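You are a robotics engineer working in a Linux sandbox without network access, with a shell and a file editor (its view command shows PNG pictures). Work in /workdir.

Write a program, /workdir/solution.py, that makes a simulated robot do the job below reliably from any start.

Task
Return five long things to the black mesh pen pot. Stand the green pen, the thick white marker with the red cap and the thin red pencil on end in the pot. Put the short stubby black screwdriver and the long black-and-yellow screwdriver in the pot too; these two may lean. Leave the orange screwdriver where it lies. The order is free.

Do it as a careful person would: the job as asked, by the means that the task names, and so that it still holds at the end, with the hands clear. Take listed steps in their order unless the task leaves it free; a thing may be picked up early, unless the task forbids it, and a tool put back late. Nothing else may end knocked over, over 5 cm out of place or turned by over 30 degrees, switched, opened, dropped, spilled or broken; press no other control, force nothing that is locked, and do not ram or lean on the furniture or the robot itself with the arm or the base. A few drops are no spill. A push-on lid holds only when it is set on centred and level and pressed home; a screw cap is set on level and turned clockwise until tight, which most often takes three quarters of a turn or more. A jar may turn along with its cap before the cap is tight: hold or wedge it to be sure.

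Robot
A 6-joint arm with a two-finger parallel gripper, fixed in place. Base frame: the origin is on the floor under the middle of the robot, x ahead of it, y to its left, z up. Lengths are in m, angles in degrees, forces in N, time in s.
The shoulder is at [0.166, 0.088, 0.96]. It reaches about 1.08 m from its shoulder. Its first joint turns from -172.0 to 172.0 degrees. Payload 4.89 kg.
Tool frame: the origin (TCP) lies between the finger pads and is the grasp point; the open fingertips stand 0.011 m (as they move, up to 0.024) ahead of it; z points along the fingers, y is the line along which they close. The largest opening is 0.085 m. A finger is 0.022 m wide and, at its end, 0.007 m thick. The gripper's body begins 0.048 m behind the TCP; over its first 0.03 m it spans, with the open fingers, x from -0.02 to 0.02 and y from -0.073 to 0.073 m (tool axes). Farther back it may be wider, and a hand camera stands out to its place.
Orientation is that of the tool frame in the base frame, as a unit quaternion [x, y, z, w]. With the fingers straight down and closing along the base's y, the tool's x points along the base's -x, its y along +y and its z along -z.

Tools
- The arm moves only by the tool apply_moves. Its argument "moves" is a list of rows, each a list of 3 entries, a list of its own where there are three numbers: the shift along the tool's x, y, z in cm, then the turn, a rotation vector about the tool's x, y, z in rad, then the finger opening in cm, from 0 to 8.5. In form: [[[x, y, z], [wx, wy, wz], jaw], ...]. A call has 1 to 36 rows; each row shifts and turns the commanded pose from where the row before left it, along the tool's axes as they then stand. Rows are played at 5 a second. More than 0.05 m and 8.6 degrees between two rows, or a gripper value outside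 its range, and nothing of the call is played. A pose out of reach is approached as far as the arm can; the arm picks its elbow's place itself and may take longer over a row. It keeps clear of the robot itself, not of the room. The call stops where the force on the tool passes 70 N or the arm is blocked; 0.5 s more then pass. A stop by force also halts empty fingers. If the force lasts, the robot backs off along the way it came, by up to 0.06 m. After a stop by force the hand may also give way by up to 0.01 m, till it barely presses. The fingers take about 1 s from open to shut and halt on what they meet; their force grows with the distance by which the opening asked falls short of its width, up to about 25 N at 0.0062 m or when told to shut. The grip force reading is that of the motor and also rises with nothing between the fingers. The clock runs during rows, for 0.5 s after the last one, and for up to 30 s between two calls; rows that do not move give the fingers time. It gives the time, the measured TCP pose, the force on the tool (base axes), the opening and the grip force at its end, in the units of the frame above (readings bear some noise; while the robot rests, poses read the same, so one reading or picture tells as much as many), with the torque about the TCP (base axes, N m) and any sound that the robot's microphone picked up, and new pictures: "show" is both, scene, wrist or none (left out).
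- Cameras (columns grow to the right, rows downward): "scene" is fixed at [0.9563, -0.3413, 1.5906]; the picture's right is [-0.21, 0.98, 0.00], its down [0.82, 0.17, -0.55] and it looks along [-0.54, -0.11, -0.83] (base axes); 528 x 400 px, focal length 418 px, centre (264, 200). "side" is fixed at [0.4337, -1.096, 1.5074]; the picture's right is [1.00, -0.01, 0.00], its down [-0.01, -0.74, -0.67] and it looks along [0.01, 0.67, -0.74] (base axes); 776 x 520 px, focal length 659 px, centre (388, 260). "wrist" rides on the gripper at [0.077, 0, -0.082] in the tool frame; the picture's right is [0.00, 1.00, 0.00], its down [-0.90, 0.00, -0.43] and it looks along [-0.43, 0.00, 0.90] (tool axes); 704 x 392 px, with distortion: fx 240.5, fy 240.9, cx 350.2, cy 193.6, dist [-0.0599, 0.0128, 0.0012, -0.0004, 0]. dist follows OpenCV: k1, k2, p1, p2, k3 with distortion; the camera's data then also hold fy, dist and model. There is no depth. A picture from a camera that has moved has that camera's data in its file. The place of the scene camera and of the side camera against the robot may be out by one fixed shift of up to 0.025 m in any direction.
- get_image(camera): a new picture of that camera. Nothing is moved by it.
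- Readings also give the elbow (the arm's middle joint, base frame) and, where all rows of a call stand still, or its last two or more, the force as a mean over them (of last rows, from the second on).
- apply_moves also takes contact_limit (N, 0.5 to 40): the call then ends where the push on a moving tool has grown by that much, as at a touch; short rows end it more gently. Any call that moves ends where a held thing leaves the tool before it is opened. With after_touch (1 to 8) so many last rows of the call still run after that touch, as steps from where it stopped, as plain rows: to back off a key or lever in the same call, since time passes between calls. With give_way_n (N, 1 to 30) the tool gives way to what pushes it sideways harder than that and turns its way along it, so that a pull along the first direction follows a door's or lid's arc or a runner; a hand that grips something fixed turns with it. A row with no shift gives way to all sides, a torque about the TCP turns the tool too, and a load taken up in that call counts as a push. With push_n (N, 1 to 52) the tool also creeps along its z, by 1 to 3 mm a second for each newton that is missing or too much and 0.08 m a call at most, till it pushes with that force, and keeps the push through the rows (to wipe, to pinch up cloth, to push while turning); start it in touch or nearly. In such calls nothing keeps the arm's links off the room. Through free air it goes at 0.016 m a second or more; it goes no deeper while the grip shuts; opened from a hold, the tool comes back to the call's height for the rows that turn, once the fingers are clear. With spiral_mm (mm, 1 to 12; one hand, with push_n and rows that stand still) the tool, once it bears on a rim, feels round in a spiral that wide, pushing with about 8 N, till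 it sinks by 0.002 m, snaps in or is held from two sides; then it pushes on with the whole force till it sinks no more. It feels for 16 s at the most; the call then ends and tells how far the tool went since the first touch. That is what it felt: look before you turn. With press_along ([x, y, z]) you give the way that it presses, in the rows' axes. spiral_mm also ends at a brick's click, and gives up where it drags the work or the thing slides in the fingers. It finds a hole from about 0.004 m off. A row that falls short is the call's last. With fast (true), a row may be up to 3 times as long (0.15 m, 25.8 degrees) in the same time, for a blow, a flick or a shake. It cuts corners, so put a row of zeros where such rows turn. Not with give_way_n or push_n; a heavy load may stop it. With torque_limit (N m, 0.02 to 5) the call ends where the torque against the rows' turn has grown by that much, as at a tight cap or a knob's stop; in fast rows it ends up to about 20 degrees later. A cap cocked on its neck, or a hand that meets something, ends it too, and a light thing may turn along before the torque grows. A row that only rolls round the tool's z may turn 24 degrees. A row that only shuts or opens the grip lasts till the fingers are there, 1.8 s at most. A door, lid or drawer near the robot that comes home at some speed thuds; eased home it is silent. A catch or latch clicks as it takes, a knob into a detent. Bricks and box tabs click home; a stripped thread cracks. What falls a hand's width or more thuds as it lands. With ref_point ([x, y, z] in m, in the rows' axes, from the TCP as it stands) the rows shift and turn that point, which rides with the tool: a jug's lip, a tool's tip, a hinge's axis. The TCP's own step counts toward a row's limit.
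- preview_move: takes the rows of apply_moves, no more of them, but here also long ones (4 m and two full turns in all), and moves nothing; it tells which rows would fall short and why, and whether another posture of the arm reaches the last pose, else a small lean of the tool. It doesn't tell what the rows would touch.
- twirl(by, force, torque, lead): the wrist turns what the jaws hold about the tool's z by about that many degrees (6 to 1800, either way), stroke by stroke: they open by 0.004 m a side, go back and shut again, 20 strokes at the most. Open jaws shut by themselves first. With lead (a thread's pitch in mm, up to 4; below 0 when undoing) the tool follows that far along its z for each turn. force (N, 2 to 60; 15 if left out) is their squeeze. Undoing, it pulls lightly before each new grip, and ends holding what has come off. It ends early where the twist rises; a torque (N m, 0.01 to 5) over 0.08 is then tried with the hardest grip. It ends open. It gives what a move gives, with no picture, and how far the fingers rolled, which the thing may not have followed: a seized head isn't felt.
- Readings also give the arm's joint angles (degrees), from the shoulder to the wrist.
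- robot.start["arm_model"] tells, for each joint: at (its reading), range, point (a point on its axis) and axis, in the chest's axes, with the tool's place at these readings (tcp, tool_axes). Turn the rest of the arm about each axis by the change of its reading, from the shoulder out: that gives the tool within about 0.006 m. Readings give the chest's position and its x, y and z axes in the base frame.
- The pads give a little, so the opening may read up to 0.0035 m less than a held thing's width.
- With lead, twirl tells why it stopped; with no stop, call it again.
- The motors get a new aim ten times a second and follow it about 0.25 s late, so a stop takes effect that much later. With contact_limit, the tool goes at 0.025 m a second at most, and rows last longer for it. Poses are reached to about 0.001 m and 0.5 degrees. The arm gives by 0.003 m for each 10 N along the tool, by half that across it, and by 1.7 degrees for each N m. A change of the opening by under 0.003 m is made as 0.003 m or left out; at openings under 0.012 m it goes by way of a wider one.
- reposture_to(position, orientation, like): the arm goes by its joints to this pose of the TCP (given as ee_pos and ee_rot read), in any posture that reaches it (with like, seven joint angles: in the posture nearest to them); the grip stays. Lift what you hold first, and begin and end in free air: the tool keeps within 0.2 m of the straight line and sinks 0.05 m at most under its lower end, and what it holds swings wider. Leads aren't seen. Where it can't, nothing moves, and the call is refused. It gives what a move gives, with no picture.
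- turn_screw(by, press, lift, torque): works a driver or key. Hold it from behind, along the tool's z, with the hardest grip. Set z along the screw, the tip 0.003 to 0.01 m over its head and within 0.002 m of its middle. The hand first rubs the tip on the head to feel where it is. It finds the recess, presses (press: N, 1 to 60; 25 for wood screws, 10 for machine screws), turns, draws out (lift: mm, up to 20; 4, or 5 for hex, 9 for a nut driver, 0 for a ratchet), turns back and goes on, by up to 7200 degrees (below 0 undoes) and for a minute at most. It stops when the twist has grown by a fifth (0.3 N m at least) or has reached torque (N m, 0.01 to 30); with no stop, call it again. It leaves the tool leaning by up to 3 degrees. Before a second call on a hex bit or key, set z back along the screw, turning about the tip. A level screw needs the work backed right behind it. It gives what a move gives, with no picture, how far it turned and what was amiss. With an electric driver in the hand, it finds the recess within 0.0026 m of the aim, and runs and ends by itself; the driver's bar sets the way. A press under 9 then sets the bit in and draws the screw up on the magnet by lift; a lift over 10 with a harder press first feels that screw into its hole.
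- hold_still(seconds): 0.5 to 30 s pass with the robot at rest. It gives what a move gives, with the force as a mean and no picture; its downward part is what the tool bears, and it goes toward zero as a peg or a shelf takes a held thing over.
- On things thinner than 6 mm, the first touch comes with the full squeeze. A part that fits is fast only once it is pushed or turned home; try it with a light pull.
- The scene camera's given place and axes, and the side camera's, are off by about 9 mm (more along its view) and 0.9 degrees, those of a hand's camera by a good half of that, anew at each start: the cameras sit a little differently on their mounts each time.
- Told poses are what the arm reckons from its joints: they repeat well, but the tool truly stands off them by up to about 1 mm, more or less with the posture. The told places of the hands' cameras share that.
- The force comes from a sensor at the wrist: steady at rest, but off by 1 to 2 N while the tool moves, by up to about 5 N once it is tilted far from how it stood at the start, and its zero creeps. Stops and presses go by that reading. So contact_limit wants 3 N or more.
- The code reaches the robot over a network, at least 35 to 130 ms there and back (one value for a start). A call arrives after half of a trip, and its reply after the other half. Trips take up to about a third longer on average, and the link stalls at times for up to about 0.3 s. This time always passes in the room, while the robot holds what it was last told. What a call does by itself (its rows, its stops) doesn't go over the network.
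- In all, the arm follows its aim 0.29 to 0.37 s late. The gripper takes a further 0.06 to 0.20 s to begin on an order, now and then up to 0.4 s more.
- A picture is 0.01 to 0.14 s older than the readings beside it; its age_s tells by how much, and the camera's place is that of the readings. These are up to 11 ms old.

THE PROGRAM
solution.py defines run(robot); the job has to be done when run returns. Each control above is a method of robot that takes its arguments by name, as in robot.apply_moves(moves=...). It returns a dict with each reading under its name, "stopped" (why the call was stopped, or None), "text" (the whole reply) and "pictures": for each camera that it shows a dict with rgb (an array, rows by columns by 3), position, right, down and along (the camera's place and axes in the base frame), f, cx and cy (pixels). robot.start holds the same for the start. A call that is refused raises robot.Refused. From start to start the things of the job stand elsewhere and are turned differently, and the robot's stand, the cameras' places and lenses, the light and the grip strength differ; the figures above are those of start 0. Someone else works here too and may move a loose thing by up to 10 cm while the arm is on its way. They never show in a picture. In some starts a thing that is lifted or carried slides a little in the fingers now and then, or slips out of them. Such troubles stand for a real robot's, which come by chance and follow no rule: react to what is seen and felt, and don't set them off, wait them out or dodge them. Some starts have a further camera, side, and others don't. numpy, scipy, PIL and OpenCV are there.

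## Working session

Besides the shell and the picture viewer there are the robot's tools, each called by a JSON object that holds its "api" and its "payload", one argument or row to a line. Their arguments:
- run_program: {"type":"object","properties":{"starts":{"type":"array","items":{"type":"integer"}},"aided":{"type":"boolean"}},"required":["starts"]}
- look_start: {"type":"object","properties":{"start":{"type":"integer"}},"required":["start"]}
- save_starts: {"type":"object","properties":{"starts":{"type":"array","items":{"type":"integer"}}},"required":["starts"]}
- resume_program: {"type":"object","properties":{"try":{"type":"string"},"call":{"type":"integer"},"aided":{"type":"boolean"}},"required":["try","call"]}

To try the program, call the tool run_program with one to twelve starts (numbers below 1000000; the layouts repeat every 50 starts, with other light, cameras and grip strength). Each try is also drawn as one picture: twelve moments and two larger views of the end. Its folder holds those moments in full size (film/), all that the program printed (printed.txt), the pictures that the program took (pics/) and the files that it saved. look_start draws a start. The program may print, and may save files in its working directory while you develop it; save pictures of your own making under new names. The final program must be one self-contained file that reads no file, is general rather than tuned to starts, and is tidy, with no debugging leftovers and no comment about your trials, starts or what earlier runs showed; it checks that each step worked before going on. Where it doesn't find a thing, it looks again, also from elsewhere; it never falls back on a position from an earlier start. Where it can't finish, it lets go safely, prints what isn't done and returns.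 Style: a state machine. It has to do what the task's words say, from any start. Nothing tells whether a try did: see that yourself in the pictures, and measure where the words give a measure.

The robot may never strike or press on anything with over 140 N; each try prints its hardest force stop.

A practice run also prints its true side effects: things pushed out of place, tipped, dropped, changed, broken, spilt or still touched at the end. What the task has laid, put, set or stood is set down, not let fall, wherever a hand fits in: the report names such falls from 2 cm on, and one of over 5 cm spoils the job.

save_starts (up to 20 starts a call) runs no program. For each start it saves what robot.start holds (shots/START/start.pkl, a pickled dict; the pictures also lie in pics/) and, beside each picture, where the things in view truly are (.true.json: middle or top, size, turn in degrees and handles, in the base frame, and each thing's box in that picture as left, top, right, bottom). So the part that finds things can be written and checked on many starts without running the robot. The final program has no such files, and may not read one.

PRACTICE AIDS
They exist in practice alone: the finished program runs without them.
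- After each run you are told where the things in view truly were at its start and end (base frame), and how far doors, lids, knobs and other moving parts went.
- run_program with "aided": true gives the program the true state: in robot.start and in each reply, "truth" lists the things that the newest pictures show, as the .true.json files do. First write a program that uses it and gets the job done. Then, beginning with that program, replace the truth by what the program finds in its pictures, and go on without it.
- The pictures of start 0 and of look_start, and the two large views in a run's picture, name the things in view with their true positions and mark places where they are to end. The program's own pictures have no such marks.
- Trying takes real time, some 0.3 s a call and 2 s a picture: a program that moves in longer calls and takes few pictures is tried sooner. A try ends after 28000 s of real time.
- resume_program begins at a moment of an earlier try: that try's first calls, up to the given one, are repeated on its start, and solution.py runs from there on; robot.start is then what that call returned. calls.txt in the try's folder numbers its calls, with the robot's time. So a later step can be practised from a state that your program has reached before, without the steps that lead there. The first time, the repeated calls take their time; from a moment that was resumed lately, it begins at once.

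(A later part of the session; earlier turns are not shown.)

{"api": "run_program", "payload": {
  "starts": [50,51,52,53,54,55],
  "aided": true
}}

```text
start 50: the program ran to its end; ended at 812 s after 395 calls; force stops 0; side effects: none; picture: runs/019_start50/film.png
truly, at the start (base frame, m): pen middle [0.711, -0.509, 0.755], turned 96.0 degrees; pen pot middle [0.484, -0.654, 0.799], turned 58.0 degrees; marker pen middle [0.728, -0.41, 0.759], turned 4.0 degrees; pencil middle [0.613, -0.593, 0.754], turned 117.0 degrees; stubby screwdriver middle [0.417, -0.391, 0.766], turned 125.0 degrees; flat screwdriver middle [0.335, -0.665, 0.765], turned -100.0 degrees
truly, at the end (base frame, m): pen middle [0.462, -0.641, 0.824], turned 135.0 degrees; pen pot middle [0.486, -0.656, 0.799], turned 59.0 degrees; marker pen middle [0.465, -0.669, 0.821], turned -74.0 degrees; pencil middle [0.502, -0.628, 0.839], turned 66.0 degrees; stubby screwdriver middle [0.502, -0.672, 0.801], turned -30.0 degrees; flat screwdriver middle [0.483, -0.62, 0.848], turned -106.0 degrees; parts scale middle [0.19, -0.77, 0.759], turned 180.0 degrees; parts scale tare button middle [0.135, -0.684, 0.769], slid to -0.0 (shut 0.0, open 0.002); blue backup stick middle [0.637, -0.825, 0.754], turned -70.0 degrees; memory card middle [0.698, -0.728, 0.751], turned -140.0 degrees; orange rescue stick middle [0.627, -0.872, 0.754], turned -105.0 degrees; cross screwdriver middle [0.388, -0.985, 0.765], turned -94.0 degrees; memory card middle [0.704, -0.778, 0.751], turned 162.0 degrees; pliers middle [0.251, -0.952, 0.758], turned 168.0 degrees; spare drive middle [0.7, -0.838, 0.751], turned -156.0 degrees; white data plug at the switch middle [0.565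, -0.976, 0.765], turned -180.0 degrees
truly, parts that move: right arrow key slides from 0 (shut) to 2 (open) mm: -0 at the start, -0 to -0 on the way, -0 at the end; up arrow key slides from 0 (shut) to 2 (open) mm: -0 at the start, -0 to -0 on the way, -0 at the end; right Ctrl key slides from 0 (shut) to 2 (open) mm: -0 at the start, -0 to -0 on the way, -0 at the end; right Shift key slides from 0 (shut) to 2 (open) mm: -0 at the start, -0 to -0 on the way, -0 at the end; Alt Gr key slides from 0 (shut) to 2 (open) mm: -0 at the start, -0 to -0 on the way, -0 at the end; down arrow key slides from 0 (shut) to 2 (open) mm: -0 at the start, -0 to -0 on the way, -0 at the end; left arrow key slides from 0 (shut) to 2 (open) mm: -0 at the start, -0 to -0 on the way, -0 at the end; parts scale tare button slides from 0 (shut) to 2 (open) mm: -0 at the start, -0 to -0 on the way, -0 at the end
carry: stopped in row 10: the held thing left the tool; the commanded pose is now the measured one
take: stopped in row 5: the held thing left the tool; the commanded pose is now the measured one
take: stopped in row 4: the held thing left the tool; the commanded pose is now the measured one
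insert: the fingers are empty
insert: the fingers are empty

start 51: the program ran to its end; ended at 978 s after 529 calls; force stops 0; side effects: none; picture: runs/019_start51/film.png
truly, at the start (base frame, m): pen middle [0.59, -0.389, 0.755], turned -111.0 degrees; pen pot middle [0.295, -0.73, 0.799], turned -68.0 degrees; marker pen middle [0.714, -0.385, 0.759], turned 81.0 degrees; pencil middle [0.454, -0.322, 0.754], turned 2.0 degrees; stubby screwdriver middle [0.313, -0.421, 0.766], turned -103.0 degrees; flat screwdriver middle [0.3, -0.574, 0.765], turned 163.0 degrees
truly, at the end (base frame, m): pen middle [0.284, -0.725, 0.815], turned -147.0 degrees; pen pot middle [0.299, -0.735, 0.799], turned -69.0 degrees; marker pen middle [0.289, -0.738, 0.817], turned -141.0 degrees; pencil middle [0.308, -0.711, 0.831], turned 121.0 degrees; stubby screwdriver middle [0.305, -0.75, 0.801], turned 115.0 degrees; flat screwdriver middle [0.299, -0.74, 0.855], turned 44.0 degrees; parts scale middle [0.09, -0.72, 0.759], turned 180.0 degrees; pliers middle [0.151, -0.902, 0.758], turned 168.0 degrees; parts scale tare button middle [0.035, -0.634, 0.769], slid to -0.0 (shut 0.0, open 0.002); cross screwdriver middle [0.288, -0.935, 0.765], turned -94.0 degrees; empty tape core middle [0.15, -1.0, 0.759], turned 180.0 degrees; insulating tape middle [0.215, -1.015, 0.759], turned 180.0 degrees; red power slider middle [0.4, -0.99, 0.783], slid to 0.011 (shut 0.0, open 0.011); white data plug at the switch middle [0.465, -0.926, 0.765], turned -180.0 degrees; blue backup stick middle [0.537, -0.775, 0.754], turned -70.0 degrees; orange rescue stick middle [0.527, -0.822, 0.754], turned -105.0 degrees
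truly, parts that move: left arrow key slides from 0 (shut) to 2 (open) mm: -0 at the start, -0 to -0 on the way, -0 at the end; down arrow key slides from 0 (shut) to 2 (open) mm: -0 at the start, -0 to -0 on the way, -0 at the end; right Ctrl key slides from 0 (shut) to 2 (open) mm: -0 at the start, -0 to -0 on the way, -0 at the end; right arrow key slides from 0 (shut) to 2 (open) mm: -0 at the start, -0 to -0 on the way, -0 at the end; Alt Gr key slides from 0 (shut) to 2 (open) mm: -0 at the start, -0 to -0 on the way, -0 at the end; up arrow key slides from 0 (shut) to 2 (open) mm: -0 at the start, -0 to -0 on the way, -0 at the end; space bar slides from 0 (shut) to 2 (open) mm: -0 at the start, -0 to -0 on the way, -0 at the end; Slash key slides from 0 (shut) to 2 (open) mm: -0 at the start, -0 to -0 on the way, -0 at the end
take: stopped in row 5: the held thing left the tool; the commanded pose is now the measured one
take: stopped in row 8: the held thing left the tool; the commanded pose is now the measured one
insert: the fingers are empty
straighten: stopped in row 5: the held thing left the tool; the commanded pose is now the measured one
straighten: stopped in row 5: the held thing left the tool; the commanded pose is now the measured one
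straighten: stopped in row 7: the held thing left the tool; the commanded pose is now the measured one
take: stopped in row 6: the held thing left the tool; the commanded pose is now the measured one
insert: the fingers are empty

start 52: the program ran to its end; ended at 660 s after 337 calls; force stops 0; side effects: none; picture: runs/019_start52/film.png
truly, at the start (base frame, m): pen middle [0.315, 0.669, 0.755], turned 26.0 degrees; pen pot middle [0.617, 0.39, 0.799], turned 22.0 degrees; marker pen middle [0.38, 0.585, 0.759], turned -170.0 degrees; pencil middle [0.605, 0.607, 0.754], turned -140.0 degrees; stubby screwdriver middle [0.388, 0.277, 0.766], turned 80.0 degrees; flat screwdriver middle [0.535, 0.35, 0.765], turned -90.0 degrees
truly, at the end (base frame, m): pen middle [0.612, 0.372, 0.822], turned 62.0 degrees; pen pot middle [0.618, 0.392, 0.799], turned 22.0 degrees; marker pen middle [0.641, 0.388, 0.821], turned 62.0 degrees; pencil middle [0.592, 0.41, 0.839], turned 133.0 degrees; stubby screwdriver middle [0.627, 0.403, 0.801], turned -141.0 degrees; flat screwdriver middle [0.635, 0.366, 0.851], turned 130.0 degrees; parts scale middle [0.67, 0.19, 0.759], turned -90.0 degrees; parts scale tare button middle [0.584, 0.135, 0.769], slid to -0.0 (shut 0.0, open 0.002); pliers middle [0.852, 0.251, 0.758], turned -102.0 degrees; cross screwdriver middle [0.885, 0.388, 0.765], turned -4.0 degrees; nut middle [0.598, 0.002, 0.768], turned -90.0 degrees; blue backup stick middle [0.725, 0.637, 0.754], turned 20.0 degrees; orange rescue stick middle [0.772, 0.627, 0.754], turned -15.0 degrees; empty tape core middle [0.95, 0.25, 0.759], turned -90.0 degrees; insulating tape middle [0.965, 0.315, 0.759], turned -90.0 degrees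; steel parts dish middle [0.61, -0.02, 0.771], turned -90.0 degrees
truly, parts that move: right arrow key slides from 0 (shut) to 2 (open) mm: -0 at the start, -0 to -0 on the way, -0 at the end; down arrow key slides from 0 (shut) to 2 (open) mm: -0 at the start, -0 to -0 on the way, -0 at the end; left arrow key slides from 0 (shut) to 2 (open) mm: -0 at the start, -0 to -0 on the way, -0 at the end; up arrow key slides from 0 (shut) to 2 (open) mm: -0 at the start, -0 to -0 on the way, -0 at the end; right Ctrl key slides from 0 (shut) to 2 (open) mm: -0 at the start, -0 to -0 on the way, -0 at the end; parts scale tare button slides from 0 (shut) to 2 (open) mm: -0 at the start, -0 to -0 on the way, -0 at the end; red power slider slides from 0 (shut) to 11 (open) mm: 11 at the start, 11 to 11 on the way, 11 at the end; right Shift key slides from 0 (shut) to 2 (open) mm: -0 at the start, -0 to -0 on the way, -0 at the end
insert: the fingers are empty
insert: the fingers are empty

start 53: the program ran to its end; ended at 1232 s after 598 calls; force stops 0; side effects: none; picture: runs/019_start53/film.png
truly, at the start (base frame, m): pen middle [0.343, 0.724, 0.755], turned -77.0 degrees; pen pot middle [0.617, 0.522, 0.799], turned 160.0 degrees; marker pen middle [0.423, 0.429, 0.759], turned 18.0 degrees; pencil middle [0.382, 0.557, 0.754], turned -111.0 degrees; stubby screwdriver middle [0.647, 0.387, 0.766], turned -38.0 degrees; flat screwdriver middle [0.535, 0.35, 0.765], turned -90.0 degrees
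truly, at the end (base frame, m): pen middle [0.611, 0.497, 0.824], turned -100.0 degrees; pen pot middle [0.616, 0.521, 0.799], turned 158.0 degrees; marker pen middle [0.596, 0.504, 0.821], turned -39.0 degrees; pencil middle [0.585, 0.516, 0.839], turned -155.0 degrees; stubby screwdriver middle [0.628, 0.533, 0.801], turned -30.0 degrees; flat screwdriver middle [0.578, 0.527, 0.857], turned -22.0 degrees; blue backup stick middle [0.725, 0.637, 0.754], turned 20.0 degrees; orange rescue stick middle [0.772, 0.627, 0.754], turned -15.0 degrees; memory card middle [0.678, 0.704, 0.751], turned -108.0 degrees; memory card middle [0.628, 0.698, 0.751], turned -50.0 degrees; spare drive middle [0.738, 0.7, 0.751], turned -66.0 degrees; brass spacer middle [0.797, 0.693, 0.753], turned 15.0 degrees; brass spacer middle [0.782, 0.715, 0.753], turned 70.0 degrees; brass spacer middle [0.825, 0.678, 0.753], turned -28.0 degrees; brass spacer middle [0.812, 0.712, 0.753], turned -70.0 degrees; white data plug at the switch middle [0.876, 0.565, 0.765], turned -90.0 degrees
truly, parts that move: right Ctrl key slides from 0 (shut) to 2 (open) mm: -0 at the start, -0 to -0 on the way, -0 at the end; Alt Gr key slides from 0 (shut) to 2 (open) mm: -0 at the start, -0 to -0 on the way, -0 at the end; right Shift key slides from 0 (shut) to 2 (open) mm: -0 at the start, -0 to -0 on the way, -0 at the end; Slash key slides from 0 (shut) to 2 (open) mm: -0 at the start, -0 to -0 on the way, -0 at the end; full stop key slides from 0 (shut) to 2 (open) mm: -0 at the start, -0 to -0 on the way, -0 at the end; right arrow key slides from 0 (shut) to 2 (open) mm: -0 at the start, -0 to -0 on the way, -0 at the end; down arrow key slides from 0 (shut) to 2 (open) mm: -0 at the start,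 -0 to -0 on the way, -0 at the end; left arrow key slides from 0 (shut) to 2 (open) mm: -0 at the start, -0 to -0 on the way, -0 at the end
carry: stopped in row 7: the held thing left the tool; the commanded pose is now the measured one
insert: the marker didn't get to the bottom of the pot
insert: the marker didn't get to the bottom of the pot
insert: the marker didn't get to the bottom of the pot
insert: the marker didn't get to the bottom of the pot
insert: the fingers are empty
insert: the pen didn't get to the bottom of the pot
insert: the pencil didn't get to the bottom of the pot
straighten: stopped in row 5: the held thing left the tool; the commanded pose is now the measured one
insert: the pen didn't get to the bottom of the pot
insert: the long screwdriver didn't get to the bottom of the pot
Not sure: the stubby screwdriver went into the pot, but shows neither there nor on the bench.
Not sure: the long screwdriver went into the pot, but shows neither there nor on the bench.

start 54: the program ran to its end; ended at 1034 s after 538 calls; force stops 0; side effects: none; picture: runs/019_start54/film.png
truly, at the start (base frame, m): pen middle [0.719, -0.309, 0.755], turned 180.0 degrees; pen pot middle [0.373, -0.706, 0.799], turned 39.0 degrees; marker pen middle [0.686, -0.418, 0.759], turned 139.0 degrees; pencil middle [0.485, -0.342, 0.754], turned -25.0 degrees; stubby screwdriver middle [0.566, -0.453, 0.766], turned 104.0 degrees; flat screwdriver middle [0.3, -0.585, 0.765], turned 180.0 degrees
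truly, at the end (base frame, m): pen middle [0.368, -0.7, 0.823], turned 99.0 degrees; pen pot middle [0.384, -0.722, 0.799], turned 60.0 degrees; marker pen middle [0.367, -0.733, 0.821], turned 106.0 degrees; pencil middle [0.397, -0.697, 0.84], turned 9.0 degrees; stubby screwdriver middle [0.397, -0.711, 0.799], turned 93.0 degrees; flat screwdriver middle [0.385, -0.682, 0.858], turned -105.0 degrees; parts scale middle [0.14, -0.72, 0.759], turned 180.0 degrees; pliers middle [0.2, -0.903, 0.758], turned 168.0 degrees; parts scale tare button middle [0.085, -0.634, 0.769], slid to -0.0 (shut 0.0, open 0.002); cross screwdriver middle [0.338, -0.935, 0.765], turned -94.0 degrees; red power slider middle [0.45, -0.99, 0.783], slid to 0.011 (shut 0.0, open 0.011); empty tape core middle [0.2, -1.0, 0.759], turned 180.0 degrees; insulating tape middle [0.265, -1.015, 0.759], turned 180.0 degrees; blue backup stick middle [0.587, -0.775, 0.754], turned -70.0 degrees; white data plug at the switch middle [0.515, -0.926, 0.765], turned 180.0 degrees; orange rescue stick middle [0.577, -0.822, 0.754], turned -105.0 degrees
truly, parts that move: right arrow key slides from 0 (shut) to 2 (open) mm: -0 at the start, -0 to -0 on the way, -0 at the end; down arrow key slides from 0 (shut) to 2 (open) mm: -0 at the start, -0 to -0 on the way, -0 at the end; up arrow key slides from 0 (shut) to 2 (open) mm: -0 at the start, -0 to -0 on the way, -0 at the end; left arrow key slides from 0 (shut) to 2 (open) mm: -0 at the start, -0 to -0 on the way, -0 at the end; right Shift key slides from 0 (shut) to 2 (open) mm: -0 at the start, -0 to -0 on the way, -0 at the end; right Ctrl key slides from 0 (shut) to 2 (open) mm: -0 at the start, -0 to -0 on the way, -0 at the end; Alt Gr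 key slides from 0 (shut) to 2 (open) mm: -0 at the start, -0 to -0 on the way, -0 at the end; space bar slides from 0 (shut) to 2 (open) mm: -0 at the start, -0 to -0 on the way, -0 at the end
take: stopped in row 5: the held thing left the tool; the commanded pose is now the measured one
insert: the marker didn't get to the bottom of the pot
approach: the marker is not where it was seen
approach: the marker is not where it was seen
take: the fingers missed the marker
approach: the marker is not where it was seen
approach: the marker is not where it was seen
approach: the marker is not where it was seen
approach: the marker is not where it was seen
insert: the fingers are empty

start 55: the program ran to its end; ended at 1234 s after 573 calls; force stops 0; side effects: mug tipped; mug was pushed out of place; picture: runs/019_start55/film.png
truly, at the start (base frame, m): pen middle [0.835, -0.351, 0.755], turned 117.0 degrees; pen pot middle [0.343, -0.72, 0.799], turned -158.0 degrees; marker pen middle [0.713, -0.471, 0.759], turned 175.0 degrees; pencil middle [0.57, -0.355, 0.754], turned -51.0 degrees; stubby screwdriver middle [0.544, -0.61, 0.766], turned 101.0 degrees; flat screwdriver middle [0.348, -0.576, 0.765], turned -1.0 degrees; parts scale tare button middle [0.085, -0.634, 0.769], slid to -0.0 (shut 0.0, open 0.002); nut middle [-0.048, -0.648, 0.768], turned -180.0 degrees; nut middle [-0.092, -0.644, 0.768], turned -130.0 degrees; steel parts dish middle [-0.07, -0.66, 0.771], turned 180.0 degrees; nut middle [-0.074, -0.68, 0.768], turned -155.0 degrees; parts scale middle [0.14, -0.72, 0.759], turned 180.0 degrees
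truly, at the end (base frame, m): pen middle [0.331, -0.726, 0.818], turned -88.0 degrees; pen pot middle [0.339, -0.727, 0.799], turned -150.0 degrees; marker pen middle [0.315, -0.723, 0.821], turned -104.0 degrees; pencil middle [0.34, -0.695, 0.84], turned 87.0 degrees; stubby screwdriver middle [0.323, -0.736, 0.799], turned -156.0 degrees; flat screwdriver middle [0.337, -0.758, 0.851], turned 83.0 degrees; parts scale middle [0.14, -0.721, 0.759], turned -180.0 degrees; parts scale tare button middle [0.085, -0.635, 0.769], slid to -0.0 (shut 0.0, open 0.002); pliers middle [0.201, -0.902, 0.758], turned 168.0 degrees; cross screwdriver middle [0.338, -0.935, 0.765], turned -94.0 degrees; empty tape core middle [0.2, -1.0, 0.759], turned 180.0 degrees; insulating tape middle [0.265, -1.015, 0.759], turned 180.0 degrees; red power slider middle [0.45, -0.99, 0.783], slid to 0.011 (shut 0.0, open 0.011); nut middle [-0.048, -0.648, 0.768], turned 180.0 degrees; white data plug at the switch middle [0.515, -0.926, 0.765], turned -180.0 degrees; blue backup stick middle [0.587, -0.775, 0.754], turned -70.0 degrees
truly, parts that move: parts scale tare button slides from 0 (shut) to 2 (open) mm: -0 at the start, -0 to -0 on the way, -0 at the end; Alt Gr key slides from 0 (shut) to 2 (open) mm: -0 at the start, -0 to -0 on the way, -0 at the end; right Ctrl key slides from 0 (shut) to 2 (open) mm: -0 at the start, -0 to -0 on the way, -0 at the end; space bar slides from 0 (shut) to 2 (open) mm: -0 at the start, -0 to -0 on the way, -0 at the end; Comma key slides from 0 (shut) to 2 (open) mm: -0 at the start, -0 to -0 on the way, -0 at the end; M key slides from 0 (shut) to 2 (open) mm: -0 at the start, -0 to -0 on the way, -0 at the end; full stop key slides from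 0 (shut) to 2 (open) mm: -0 at the start, -0 to -0 on the way, -0 at the end; N key slides from 0 (shut) to 2 (open) mm: -0 at the start, -0 to -0 on the way, -0 at the end
insert: the fingers are empty
take: the fingers missed the stubby screwdriver
approach: the stubby screwdriver is not where it was seen
approach: the stubby screwdriver is not where it was seen
The stubby screwdriver is nowhere to be seen.
insert: the marker didn't get to the bottom of the pot
approach: there is no way to take the stubby screwdriver
approach: there is no way to take the stubby screwdriver
take: the fingers missed the pencil
insert: the fingers are empty
straighten: the fingers missed the pen
straighten: the fingers missed the pen
straighten: the fingers missed the pen
straighten: the fingers missed the pen
straighten: the fingers missed the pen
straighten: the fingers missed the pen
straighten: the fingers missed the pen
straighten: the fingers missed the pen
insert: the pencil didn't get to the bottom of the pot
The long screwdriver is nowhere to be seen.
Not done: the stubby screwdriver is not in the pot.
Not done: the pen leans by 26 degrees.
```

```bash
cd /workdir && grep -v "pot_strayed\|locate_pot ok" runs/019_start55/trace.txt | cut -c1-135 | sed -n '7,200p' | grep -n "stub\|DROP\|TROUBLE\|search" | cut -d: -f2- | head -60
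```

```text
  22    54 approach locate stub 0.72 [ 0.543 -0.607] err 4 1 -0 yaw -1
  25    58 approach locate stub 0.74 [ 0.543 -0.607] err 3 0 -0 yaw -0
  26    60 approach stub end 1 slant 90 potting 0 -> take
  40    91 approach locate stub 0.60 [ 0.537 -0.581] err -2 2 -1 yaw -4
  43    96 approach locate stub 0.65 [ 0.538 -0.58 ] err -1 1 -1 yaw -4
  44    98 approach stub end -1 slant 35 potting 1 -> take
  54   115 insert   TEST DROP stub
  56   123 insert   TROUBLE stub Trouble('the fingers are empty') gap 0.0 at [ 0.344 -0.72   0.852]
  69   144 search   locate stub 0.49 [ 0.157 -0.595] err 142 -164 -13 yaw -4
  71   148 approach locate stub 0.56 [ 0.106 -0.635] err 202 -131 -4 yaw -5
  71   148 approach stub end 1 slant 90 potting 0 -> recover
  73   155 approach locate stub 0.46 [ 0.117 -0.635] err 209 -97 -3 yaw -15
  73   155 approach stub end -1 slant 30 potting 1 -> recover
  75   162 approach locate stub 0.49 [ 0.104 -0.634] err 209 -124 -3 yaw -8
  78   167 approach locate stub 0.49 [ 0.115 -0.63 ] err 225 -67 -1 yaw -24
  79   169 approach stub end 1 slant 90 potting 0 -> take
  82   174 take     TROUBLE stub Trouble('the fingers missed the stubby screwdriver') gap 0.0 at [ 0.14  -0.632  0.792]
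  88   186 search   locate stub 0.56 [ 0.105 -0.635] err 211 -118 -3 yaw -9
  90   190 approach locate stub NO [0.53, 0.47, 0.36]
  90   190 approach TROUBLE stub Trouble('the stubby screwdriver is not where it was seen') gap 52.8 at [ 0.131 -0.632  0.886]
  94   200 search   locate stub 0.46 [-0.107 -0.73 ] err -258 -341 -73 yaw 112
  96   204 approach locate stub NO [0.42, 0.38, 0.34]
  96   204 approach TROUBLE stub Trouble('the stubby screwdriver is not where it was seen') gap 52.8 at [-0.119 -0.714  0.888]
 100   213 search   locate stub NO [0.38, 0.35, 0.34]
 114   247 search   locate stub NO [0.38, 0.37, 0.34]
 132   285 search   locate stub NO [0.45, 0.45, 0.44]
 155   337 insert   TROUBLE mark Trouble("the marker didn't get to the bottom of the pot") gap 20.1 at [ 0.319 -0.712  0.938]
 179   378 search   locate stub 0.46 [-0.323 -0.903] err -556 -349 -117 yaw 144
 179   378 approach TROUBLE stub Trouble('there is no way to take the stubby screwdriver') gap 30.0 at [-0.136 -0.776  0.98 ]
 183   387 search   locate stub 0.54 [-0.502 -0.896] err 835 14 91 yaw -9
 183   387 approach TROUBLE stub Trouble('there is no way to take the stubby screwdriver') gap 30.0 at [-0.398 -0.825  0.981]
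 187   396 search   locate stub 0.55 [-0.483 -0.732] err 178 -784 -8 yaw 58
 189   405 approach locate stub 0.54 [-0.615 -0.741] err 182 -919 -7 yaw 60
 189   405 approach stub end 1 slant 90 potting 0 -> recover
 191   408 approach locate stub 0.51 [-0.719 -0.731] err 160 1028 -10 yaw -100
 191   408 approach stub end 1 slant 60 potting 0 -> recover
 231   491 take     TROUBLE pncl Trouble('the fingers missed the pencil') gap 0.0 at [ 0.612 -0.407  0.776]
 239   500 search   locate pncl 0.85 [ 0.533 -0.404] err -0 0 1 yaw 0
 284   586 insert   TEST DROP drvr
 286   594 insert   TROUBLE drvr Trouble('the fingers are empty') gap 0.0 at [ 0.376 -0.71   0.935]
 305   638 straighten TROUBLE pen Trouble('the fingers missed the pen') gap 20.1 at [ 0.313 -0.741  0.89 ]
 323   683 straighten TROUBLE pen Trouble('the fingers missed the pen') gap 17.1 at [ 0.312 -0.743  0.889]
 341   730 straighten TROUBLE pen Trouble('the fingers missed the pen') gap 16.0 at [ 0.314 -0.744  0.891]
 359   776 straighten TROUBLE pen Trouble('the fingers missed the pen') gap 16.3 at [ 0.315 -0.744  0.892]
 377   822 straighten TROUBLE pen Trouble('the fingers missed the pen') gap 20.1 at [ 0.314 -0.741  0.884]
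 395   867 straighten TROUBLE pen Trouble('the fingers missed the pen') gap 16.7 at [ 0.314 -0.746  0.89 ]
 413   912 straighten TROUBLE pen Trouble('the fingers missed the pen') gap 18.2 at [ 0.316 -0.744  0.883]
 431   958 straighten TROUBLE pen Trouble('the fingers missed the pen') gap 18.2 at [ 0.318 -0.745  0.884]
 457  1017 insert   TROUBLE pncl Trouble("the pencil didn't get to the bottom of the pot") gap 7.2 at [ 0.345 -0.727  0.952]
 489  1075 search   locate drvr NO [0.13, 0.13, 0.13]
 503  1104 search   locate drvr NO [0.23, 0.16, 0.15]
 521  1137 search   locate drvr NO [0.27, 0.22, 0.15]
 533  1159 search   locate drvr NO [0.15, 0.15, 0.14]
 547  1188 search   locate drvr NO [0.22, 0.17, 0.16]
 565  1222 search   locate drvr NO [0.19, 0.18, 0.17]
```

```bash
cd /workdir && grep -v "pot_strayed\|locate_pot ok" runs/019_start54/trace.txt | cut -c1-135 | sed -n '/DROP/,$p' | grep -v "take  \|-> take\|-> release" | head -44
```

```text
 134   268 insert   TEST DROP mark
 136   275 insert     touch foot [-21.  -5.  31.] F [1.9, -2.6, 0.5]
 136   275 insert   TROUBLE mark Trouble("the marker didn't get to the bottom of the pot") gap 0.0 at [ 0.35  -0.696  0.914]
 144   286 verify     stub 0.29 lean 5 az 58 err 1 -2 -1 yaw -134 true 7
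 150   296 search   locate mark 0.44 [ 0.342 -0.921] err 220 -17 -55 yaw -93
 152   301 approach locate mark NO [0.4, 0.39, 0.32]
 152   301 approach TROUBLE mark Trouble('the marker is not where it was seen') gap 36.7 at [ 0.342 -0.916  0.89 ]
 158   312 search   locate mark 0.51 [ 0.176 -0.915] err -107 -274 -55 yaw -20
 160   320 approach locate mark NO [0.43, 0.41, 0.35]
 163   324 approach locate mark NO [0.36, 0.35, 0.35]
 163   324 approach TROUBLE mark Trouble('the marker is not where it was seen') gap 36.7 at [ 0.168 -0.912  0.818]
 170   334 search   locate mark 0.44 [ 0.178 -0.894] err -201 -192 -55 yaw 2
 172   340 approach locate mark NO [0.44, 0.41, 0.38]
 175   344 approach locate mark NO [0.39, 0.35, 0.34]
 187   360 search   locate mark NO [0.55, 0.47, 0.45]
 191   368 search   locate mark 0.56 [ 0.253 -0.9  ] err -97 -212 -55 yaw -5
 193   374 approach locate mark NO [0.48, 0.41, 0.33]
 193   374 approach TROUBLE mark Trouble('the marker is not where it was seen') gap 35.9 at [ 0.247 -0.898  0.889]
 199   382 search   locate mark NO [0.48, 0.45, 0.44]
 203   389 search   locate mark NO [0.45, 0.39, 0.37]
 217   417 search   locate mark 0.50 [ 0.242 -0.939] err 67 264 -55 yaw 167
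 219   423 approach locate mark NO [0.37, 0.33, 0.32]
 219   423 approach TROUBLE mark Trouble('the marker is not where it was seen') gap 35.9 at [ 0.183 -0.921  0.888]
 225   432 search   locate mark NO [0.52, 0.47, 0.4]
 229   440 search   locate mark 0.55 [ 0.253 -0.9  ] err -96 -213 -55 yaw -6
 231   446 approach locate mark NO [0.48, 0.39, 0.36]
 231   446 approach TROUBLE mark Trouble('the marker is not where it was seen') gap 35.9 at [ 0.247 -0.899  0.89 ]
 237   454 search   locate mark NO [0.5, 0.48, 0.46]
 241   462 search   locate mark 0.55 [ 0.217 -0.931] err -95 -263 -55 yaw -13
 243   469 approach locate mark NO [0.38, 0.36, 0.36]
 246   474 approach locate mark NO [0.35, 0.33, 0.28]
 246   474 approach TROUBLE mark Trouble('the marker is not where it was seen') gap 35.9 at [ 0.204 -0.924  0.82 ]
 253   483 search   locate mark NO [0.52, 0.45, 0.45]
 257   490 search   locate mark NO [0.54, 0.47, 0.47]
 271   515 search   locate mark NO [0.5, 0.26, 0.26]
 289   543 search   locate mark NO [0.48, 0.37, 0.31]
 301   573 straighten slant 45 place 48 gap 17.9
 303   576 carry    slot r 22 az -93 hand 0 -> insert
 308   588 insert     touch foot [-21.  -5.   1.] F [2.2, -2.9, -0.6]
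 325   615 verify     stub 0.29 lean 5 az 58 err 1 -4 -0 yaw -142 true 7
 325   615 verify     mark 0.69 lean 31 az 122 err 2 -2 -0 yaw -0 true 30
 331   636 straighten slant 45 place 48 gap 17.9
 333   639 carry    slot r 22 az -93 hand 0 -> insert
 338   651 insert     touch foot [-22.  -5.   1.] F [1.2, -2.7, -0.1]
```

```bash
cd /workdir && wc -l src/*.py dev/trace.py && cat src/a_head.py src/b_things.py src/b_things2.py
```

```text
   79 src/a_head.py
  101 src/b_things.py
   36 src/b_things2.py
  140 src/c_view.py
  231 src/c_view2.py
  132 src/c_view3.py
  125 src/d_arm.py
  136 src/e_room.py
  170 src/f_plan.py
  114 src/g_eyes.py
  314 src/h_job.py
  103 dev/trace.py
 1681 total
"""Return five long things to the mesh pen pot.

Each thing is taken near one end with the hand tilted along it, swung upright,
lowered into its own part of the pot till it touches the bottom, and let go.
All places come from the cameras: the things are modelled as bodies of
revolution with coloured bands, and the pot as two wire rings.

Lengths are in metres and angles in radians unless a name says otherwise.
"""
import contextlib
import copy
import itertools
import math
from dataclasses import dataclass

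import cv2
import numpy as np
from scipy.optimize import least_squares
from scipy.spatial.transform import Rotation

MM = 0.001
DEG = math.pi / 180
UP = np.array([0.0, 0.0, 1.0])


# ---------------------------------------------------------------- geometry

def unit(v):
    v = np.asarray(v, float)
    return v / np.maximum(np.linalg.norm(v, axis=-1, keepdims=True), 1e-12)


def heading(angle):
    """Level unit vector(s) at this angle from the base's x axis."""
    angle = np.asarray(angle, float)
    return np.stack([np.cos(angle), np.sin(angle), np.zeros_like(angle)], -1)


def bearing(v):
    return math.atan2(v[1], v[0])


def turn(rotvec):
    return Rotation.from_rotvec(rotvec).as_matrix()


def turn_between(a, b):
    """Rotation vector, in the axes of a, that takes orientation a to b."""
    return Rotation.from_matrix(a.T @ b).as_rotvec()


def axes_from(z, x):
    """Orientation with this z axis and an x axis as near as can be to x."""
    z = unit(z)
    x = unit(x - z * (x @ z))
    return np.column_stack([x, np.cross(z, x), z])


@dataclass
class Pose:
    p: np.ndarray
    R: np.ndarray

    def apply(self, points):
        return np.asarray(points) @ self.R.T + self.p

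    def local(self, points):
        return (np.asarray(points) - self.p) @ self.R

    def shifted(self, shift):
        return Pose(self.p + shift, self.R)

    def towards(self, other, share):
        return Pose(self.p + share * (other.p - self.p), self.R @ turn(share * turn_between(self.R, other.R)))

    def apart(self, other):
        return np.linalg.norm(other.p - self.p), np.linalg.norm(turn_between(self.R, other.R))


# ---------------------------------------------------------------- the things

LIGHT, RED, GREEN, YELLOW, TINT, WARM = range(6)

BENCH_HEIGHT = 0.75  # nominal; measured at the start
POT_HEIGHT = 0.098
POT_RADIUS = 0.040
POT_BORE = 0.0375
POT_FLOOR = 0.003


@dataclass(frozen=True)
class Kind:
    """A long thing. Its figures are in mm and degrees; places run along its axis from its middle."""
    name: str
    outline: tuple  # (place, radius)
    bands: tuple  # (from, to, colour)
    rest: float  # height of its middle when it lies
    pitch: float  # slope of its axis when it lies
    balance: float  # place to hold it at when it is only moved
    grips: tuple  # (end that goes into the pot first, place of the fingertips)
    slants: tuple  # slopes of the fingers as they take it, best first
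    slot: tuple  # its foot in the pot: distance from the middle, and bearing as seen from the robot

    @property
    def half(self):
        return self.outline[-1][0] * MM

    def radius(self, place):
        return np.interp(np.asarray(place) / MM, *zip(*self.outline)) * MM

    def lying_axis(self, angle):
        return math.cos(self.pitch * DEG) * heading(angle) + math.sin(self.pitch * DEG) * UP

    def lying(self, spot, angle, bench):
        return Rod(self, np.array([spot[0], spot[1], bench + self.rest * MM]), self.lying_axis(angle))


STUBBY = Kind("stubby screwdriver",
              outline=((-47.5, 11), (-44, 15.3), (-38, 17.2), (-22, 16.7), (-8, 13), (0, 13.6), (3.9, 10), (4, 3),
                       (41, 3), (47.5, 1)),
              bands=(),
              rest=14.5, pitch=-8.5, balance=-26, grips=((-1, 27),), slants=(35, 40, 30), slot=(17.5, 18))
MARKER = Kind("marker",
              outline=((-67.5, 8.5), (18, 8.7), (20, 9.3), (62, 9.2), (67.5, 5)),
              bands=((-67.5, -62, RED), (-62, 18, LIGHT), (20, 67, RED)),
              rest=9.2, pitch=0, balance=0, grips=((-1, 44),), slants=(45, 55, 65), slot=(22, -78))
PEN = Kind("pen",
           outline=((-71, 2.4), (-64.1, 2.4), (-64, 4), (-60, 5), (54, 4.8), (71, 0.8)),
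           bands=((-64, -14, GREEN), (-12, 19, GREEN)),
           rest=5.0, pitch=0, balance=0, grips=((-1, 40), (1, -42)), slants=(45, 55, 65), slot=(14, -135))
PENCIL = Kind("pencil",
              outline=((-87, 3.6), (71, 3.9), (87, 0.8)),
              bands=((-87, -78, LIGHT), (-65.5, 71, RED), (72.5, 84, LIGHT)),
              rest=3.8, pitch=0, balance=0, grips=((-1, 50), (1, -50)), slants=(45, 55, 65), slot=(16, 118))
DRIVER = Kind("long screwdriver",
              outline=((-109, 7), (-105, 13), (-97, 16.5), (-52, 16), (-26, 12.6), (-8, 13.6), (-0.6, 9), (-0.5, 2.6),
                       (109, 2.6)),
              bands=((-109, -91.5, YELLOW), (-25.5, -0.5, YELLOW)),
              rest=12.8, pitch=-3.3, balance=-45, grips=((1, -52),), slants=(45, 55, 65, 75), slot=(10, 175))
KINDS = (STUBBY, MARKER, PEN, PENCIL, DRIVER)  # shortest first, so the hand always works above the rest
STANDING = (MARKER, PEN, PENCIL)


@dataclass
class Rod:
    """Where a long thing is, and how well the pictures bore that out."""
    kind: Kind
    centre: np.ndarray
    axis: np.ndarray
    score: float = 0.0

    def at(self, place):
        return self.centre + np.asarray(place)[..., None] * self.axis

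    def spheres(self):
        places = np.linspace(-self.kind.half, self.kind.half, 25)
        radii = np.minimum(self.kind.radius(places), np.maximum(self.kind.half - abs(places), 2 * MM))
        return np.column_stack([self.at(places), radii])

    def moved(self, pose):
        return Rod(self.kind, pose.apply(self.centre), pose.R @ self.axis, self.score)

    def seen_from(self, pose):
        return Rod(self.kind, pose.local(self.centre), self.axis @ pose.R, self.score)

    def apart(self, other):
        """The larger of the distances between their like ends."""
        ends = np.array([-1, 1]) * self.kind.half
        return float(np.linalg.norm(self.at(ends) - other.at(ends), axis=1).max())

    def overlap(self, other):
        """The share of its length that, seen from above, lies within the other."""
        mine, theirs = self.spheres(), other.spheres()
        off = np.linalg.norm(mine[:, None, :2] - theirs[:, :2], axis=2) - theirs[:, 3]
        return float((off.min(axis=1) < 3 * MM).mean())

    def lean(self):
        return math.acos(min(abs(self.axis[2]), 1))


# ---------------------------------------------------------------- the hand

FINGER_HALF_WIDTH = 0.011
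WIDE_OPEN = 0.085


def fingertip_reach(gap):
    """How far the fingertips stand ahead of the TCP; they move on an arc."""
    return math.sqrt(0.0575 ** 2 - (gap / 2 - 0.0057) ** 2) - 0.0333


def hand_spheres(gap):
    """Fingers, gripper body and camera as rows of (x, y, z, radius) in the tool frame."""
    tip, half = fingertip_reach(gap), gap / 2
    finger = [(0.007, half + 0.004, tip - back, 0.004) for back in (0.004, 0.011, 0.018, 0.026)]
    finger += [(0.007, half + out, tip - back, 0.0065)
               for out, back in ((0.008, 0.032), (0.016, 0.041), (0.025, 0.051))]
    finger += [(0.012, half + 0.007, tip - 0.047, 0.008), (0.006, half / 2 + 0.041, -0.048, 0.012),
               (0.006, 0.058, -0.068, 0.014), (0.006, 0.05, -0.088, 0.016), (0.008, 0.02, -0.06, 0.014)]
    rows = [(sx * x, sy * y, z, r) for x, y, z, r in finger for sx in (-1, 1) for sy in (-1, 1)]
    rows += [(0, 0, -0.1, 0.042), (0, 0, -0.135, 0.045), (0.08, 0, -0.09, 0.026), (0.055, 0, -0.105, 0.02)]
    return np.array(rows)


def hand_outline(gap, tool):
    """Corner points of convex solids that hold the parts of the hand in the hand camera's sight."""
    tip, half = fingertip_reach(gap), gap / 2
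    parts = [[(0.0125, half - 0.001, tip + 0.002), (0.0125, half + 0.011, tip + 0.002),
              (0.0125, half - 0.001, tip - 0.04), (0.0125, half + 0.016, tip - 0.04)],
             [(0.016, half - 0.001, tip - 0.033), (0.016, half + 0.033, tip - 0.041),
              (0.022, half - 0.001, tip - 0.05), (0.022, 0.004, -0.075), (0.022, 0.078, -0.062)],
             [(0.03, 0, -0.062), (0.03, 0.045, -0.062), (0.03, 0, -0.075), (0.03, 0.045, -0.075)]]
    return [tool.apply([(sx * x, sy * y, z) for x, y, z in part for sx in (-1, 1)])
            for part in parts for sy in (-1, 1)]
```

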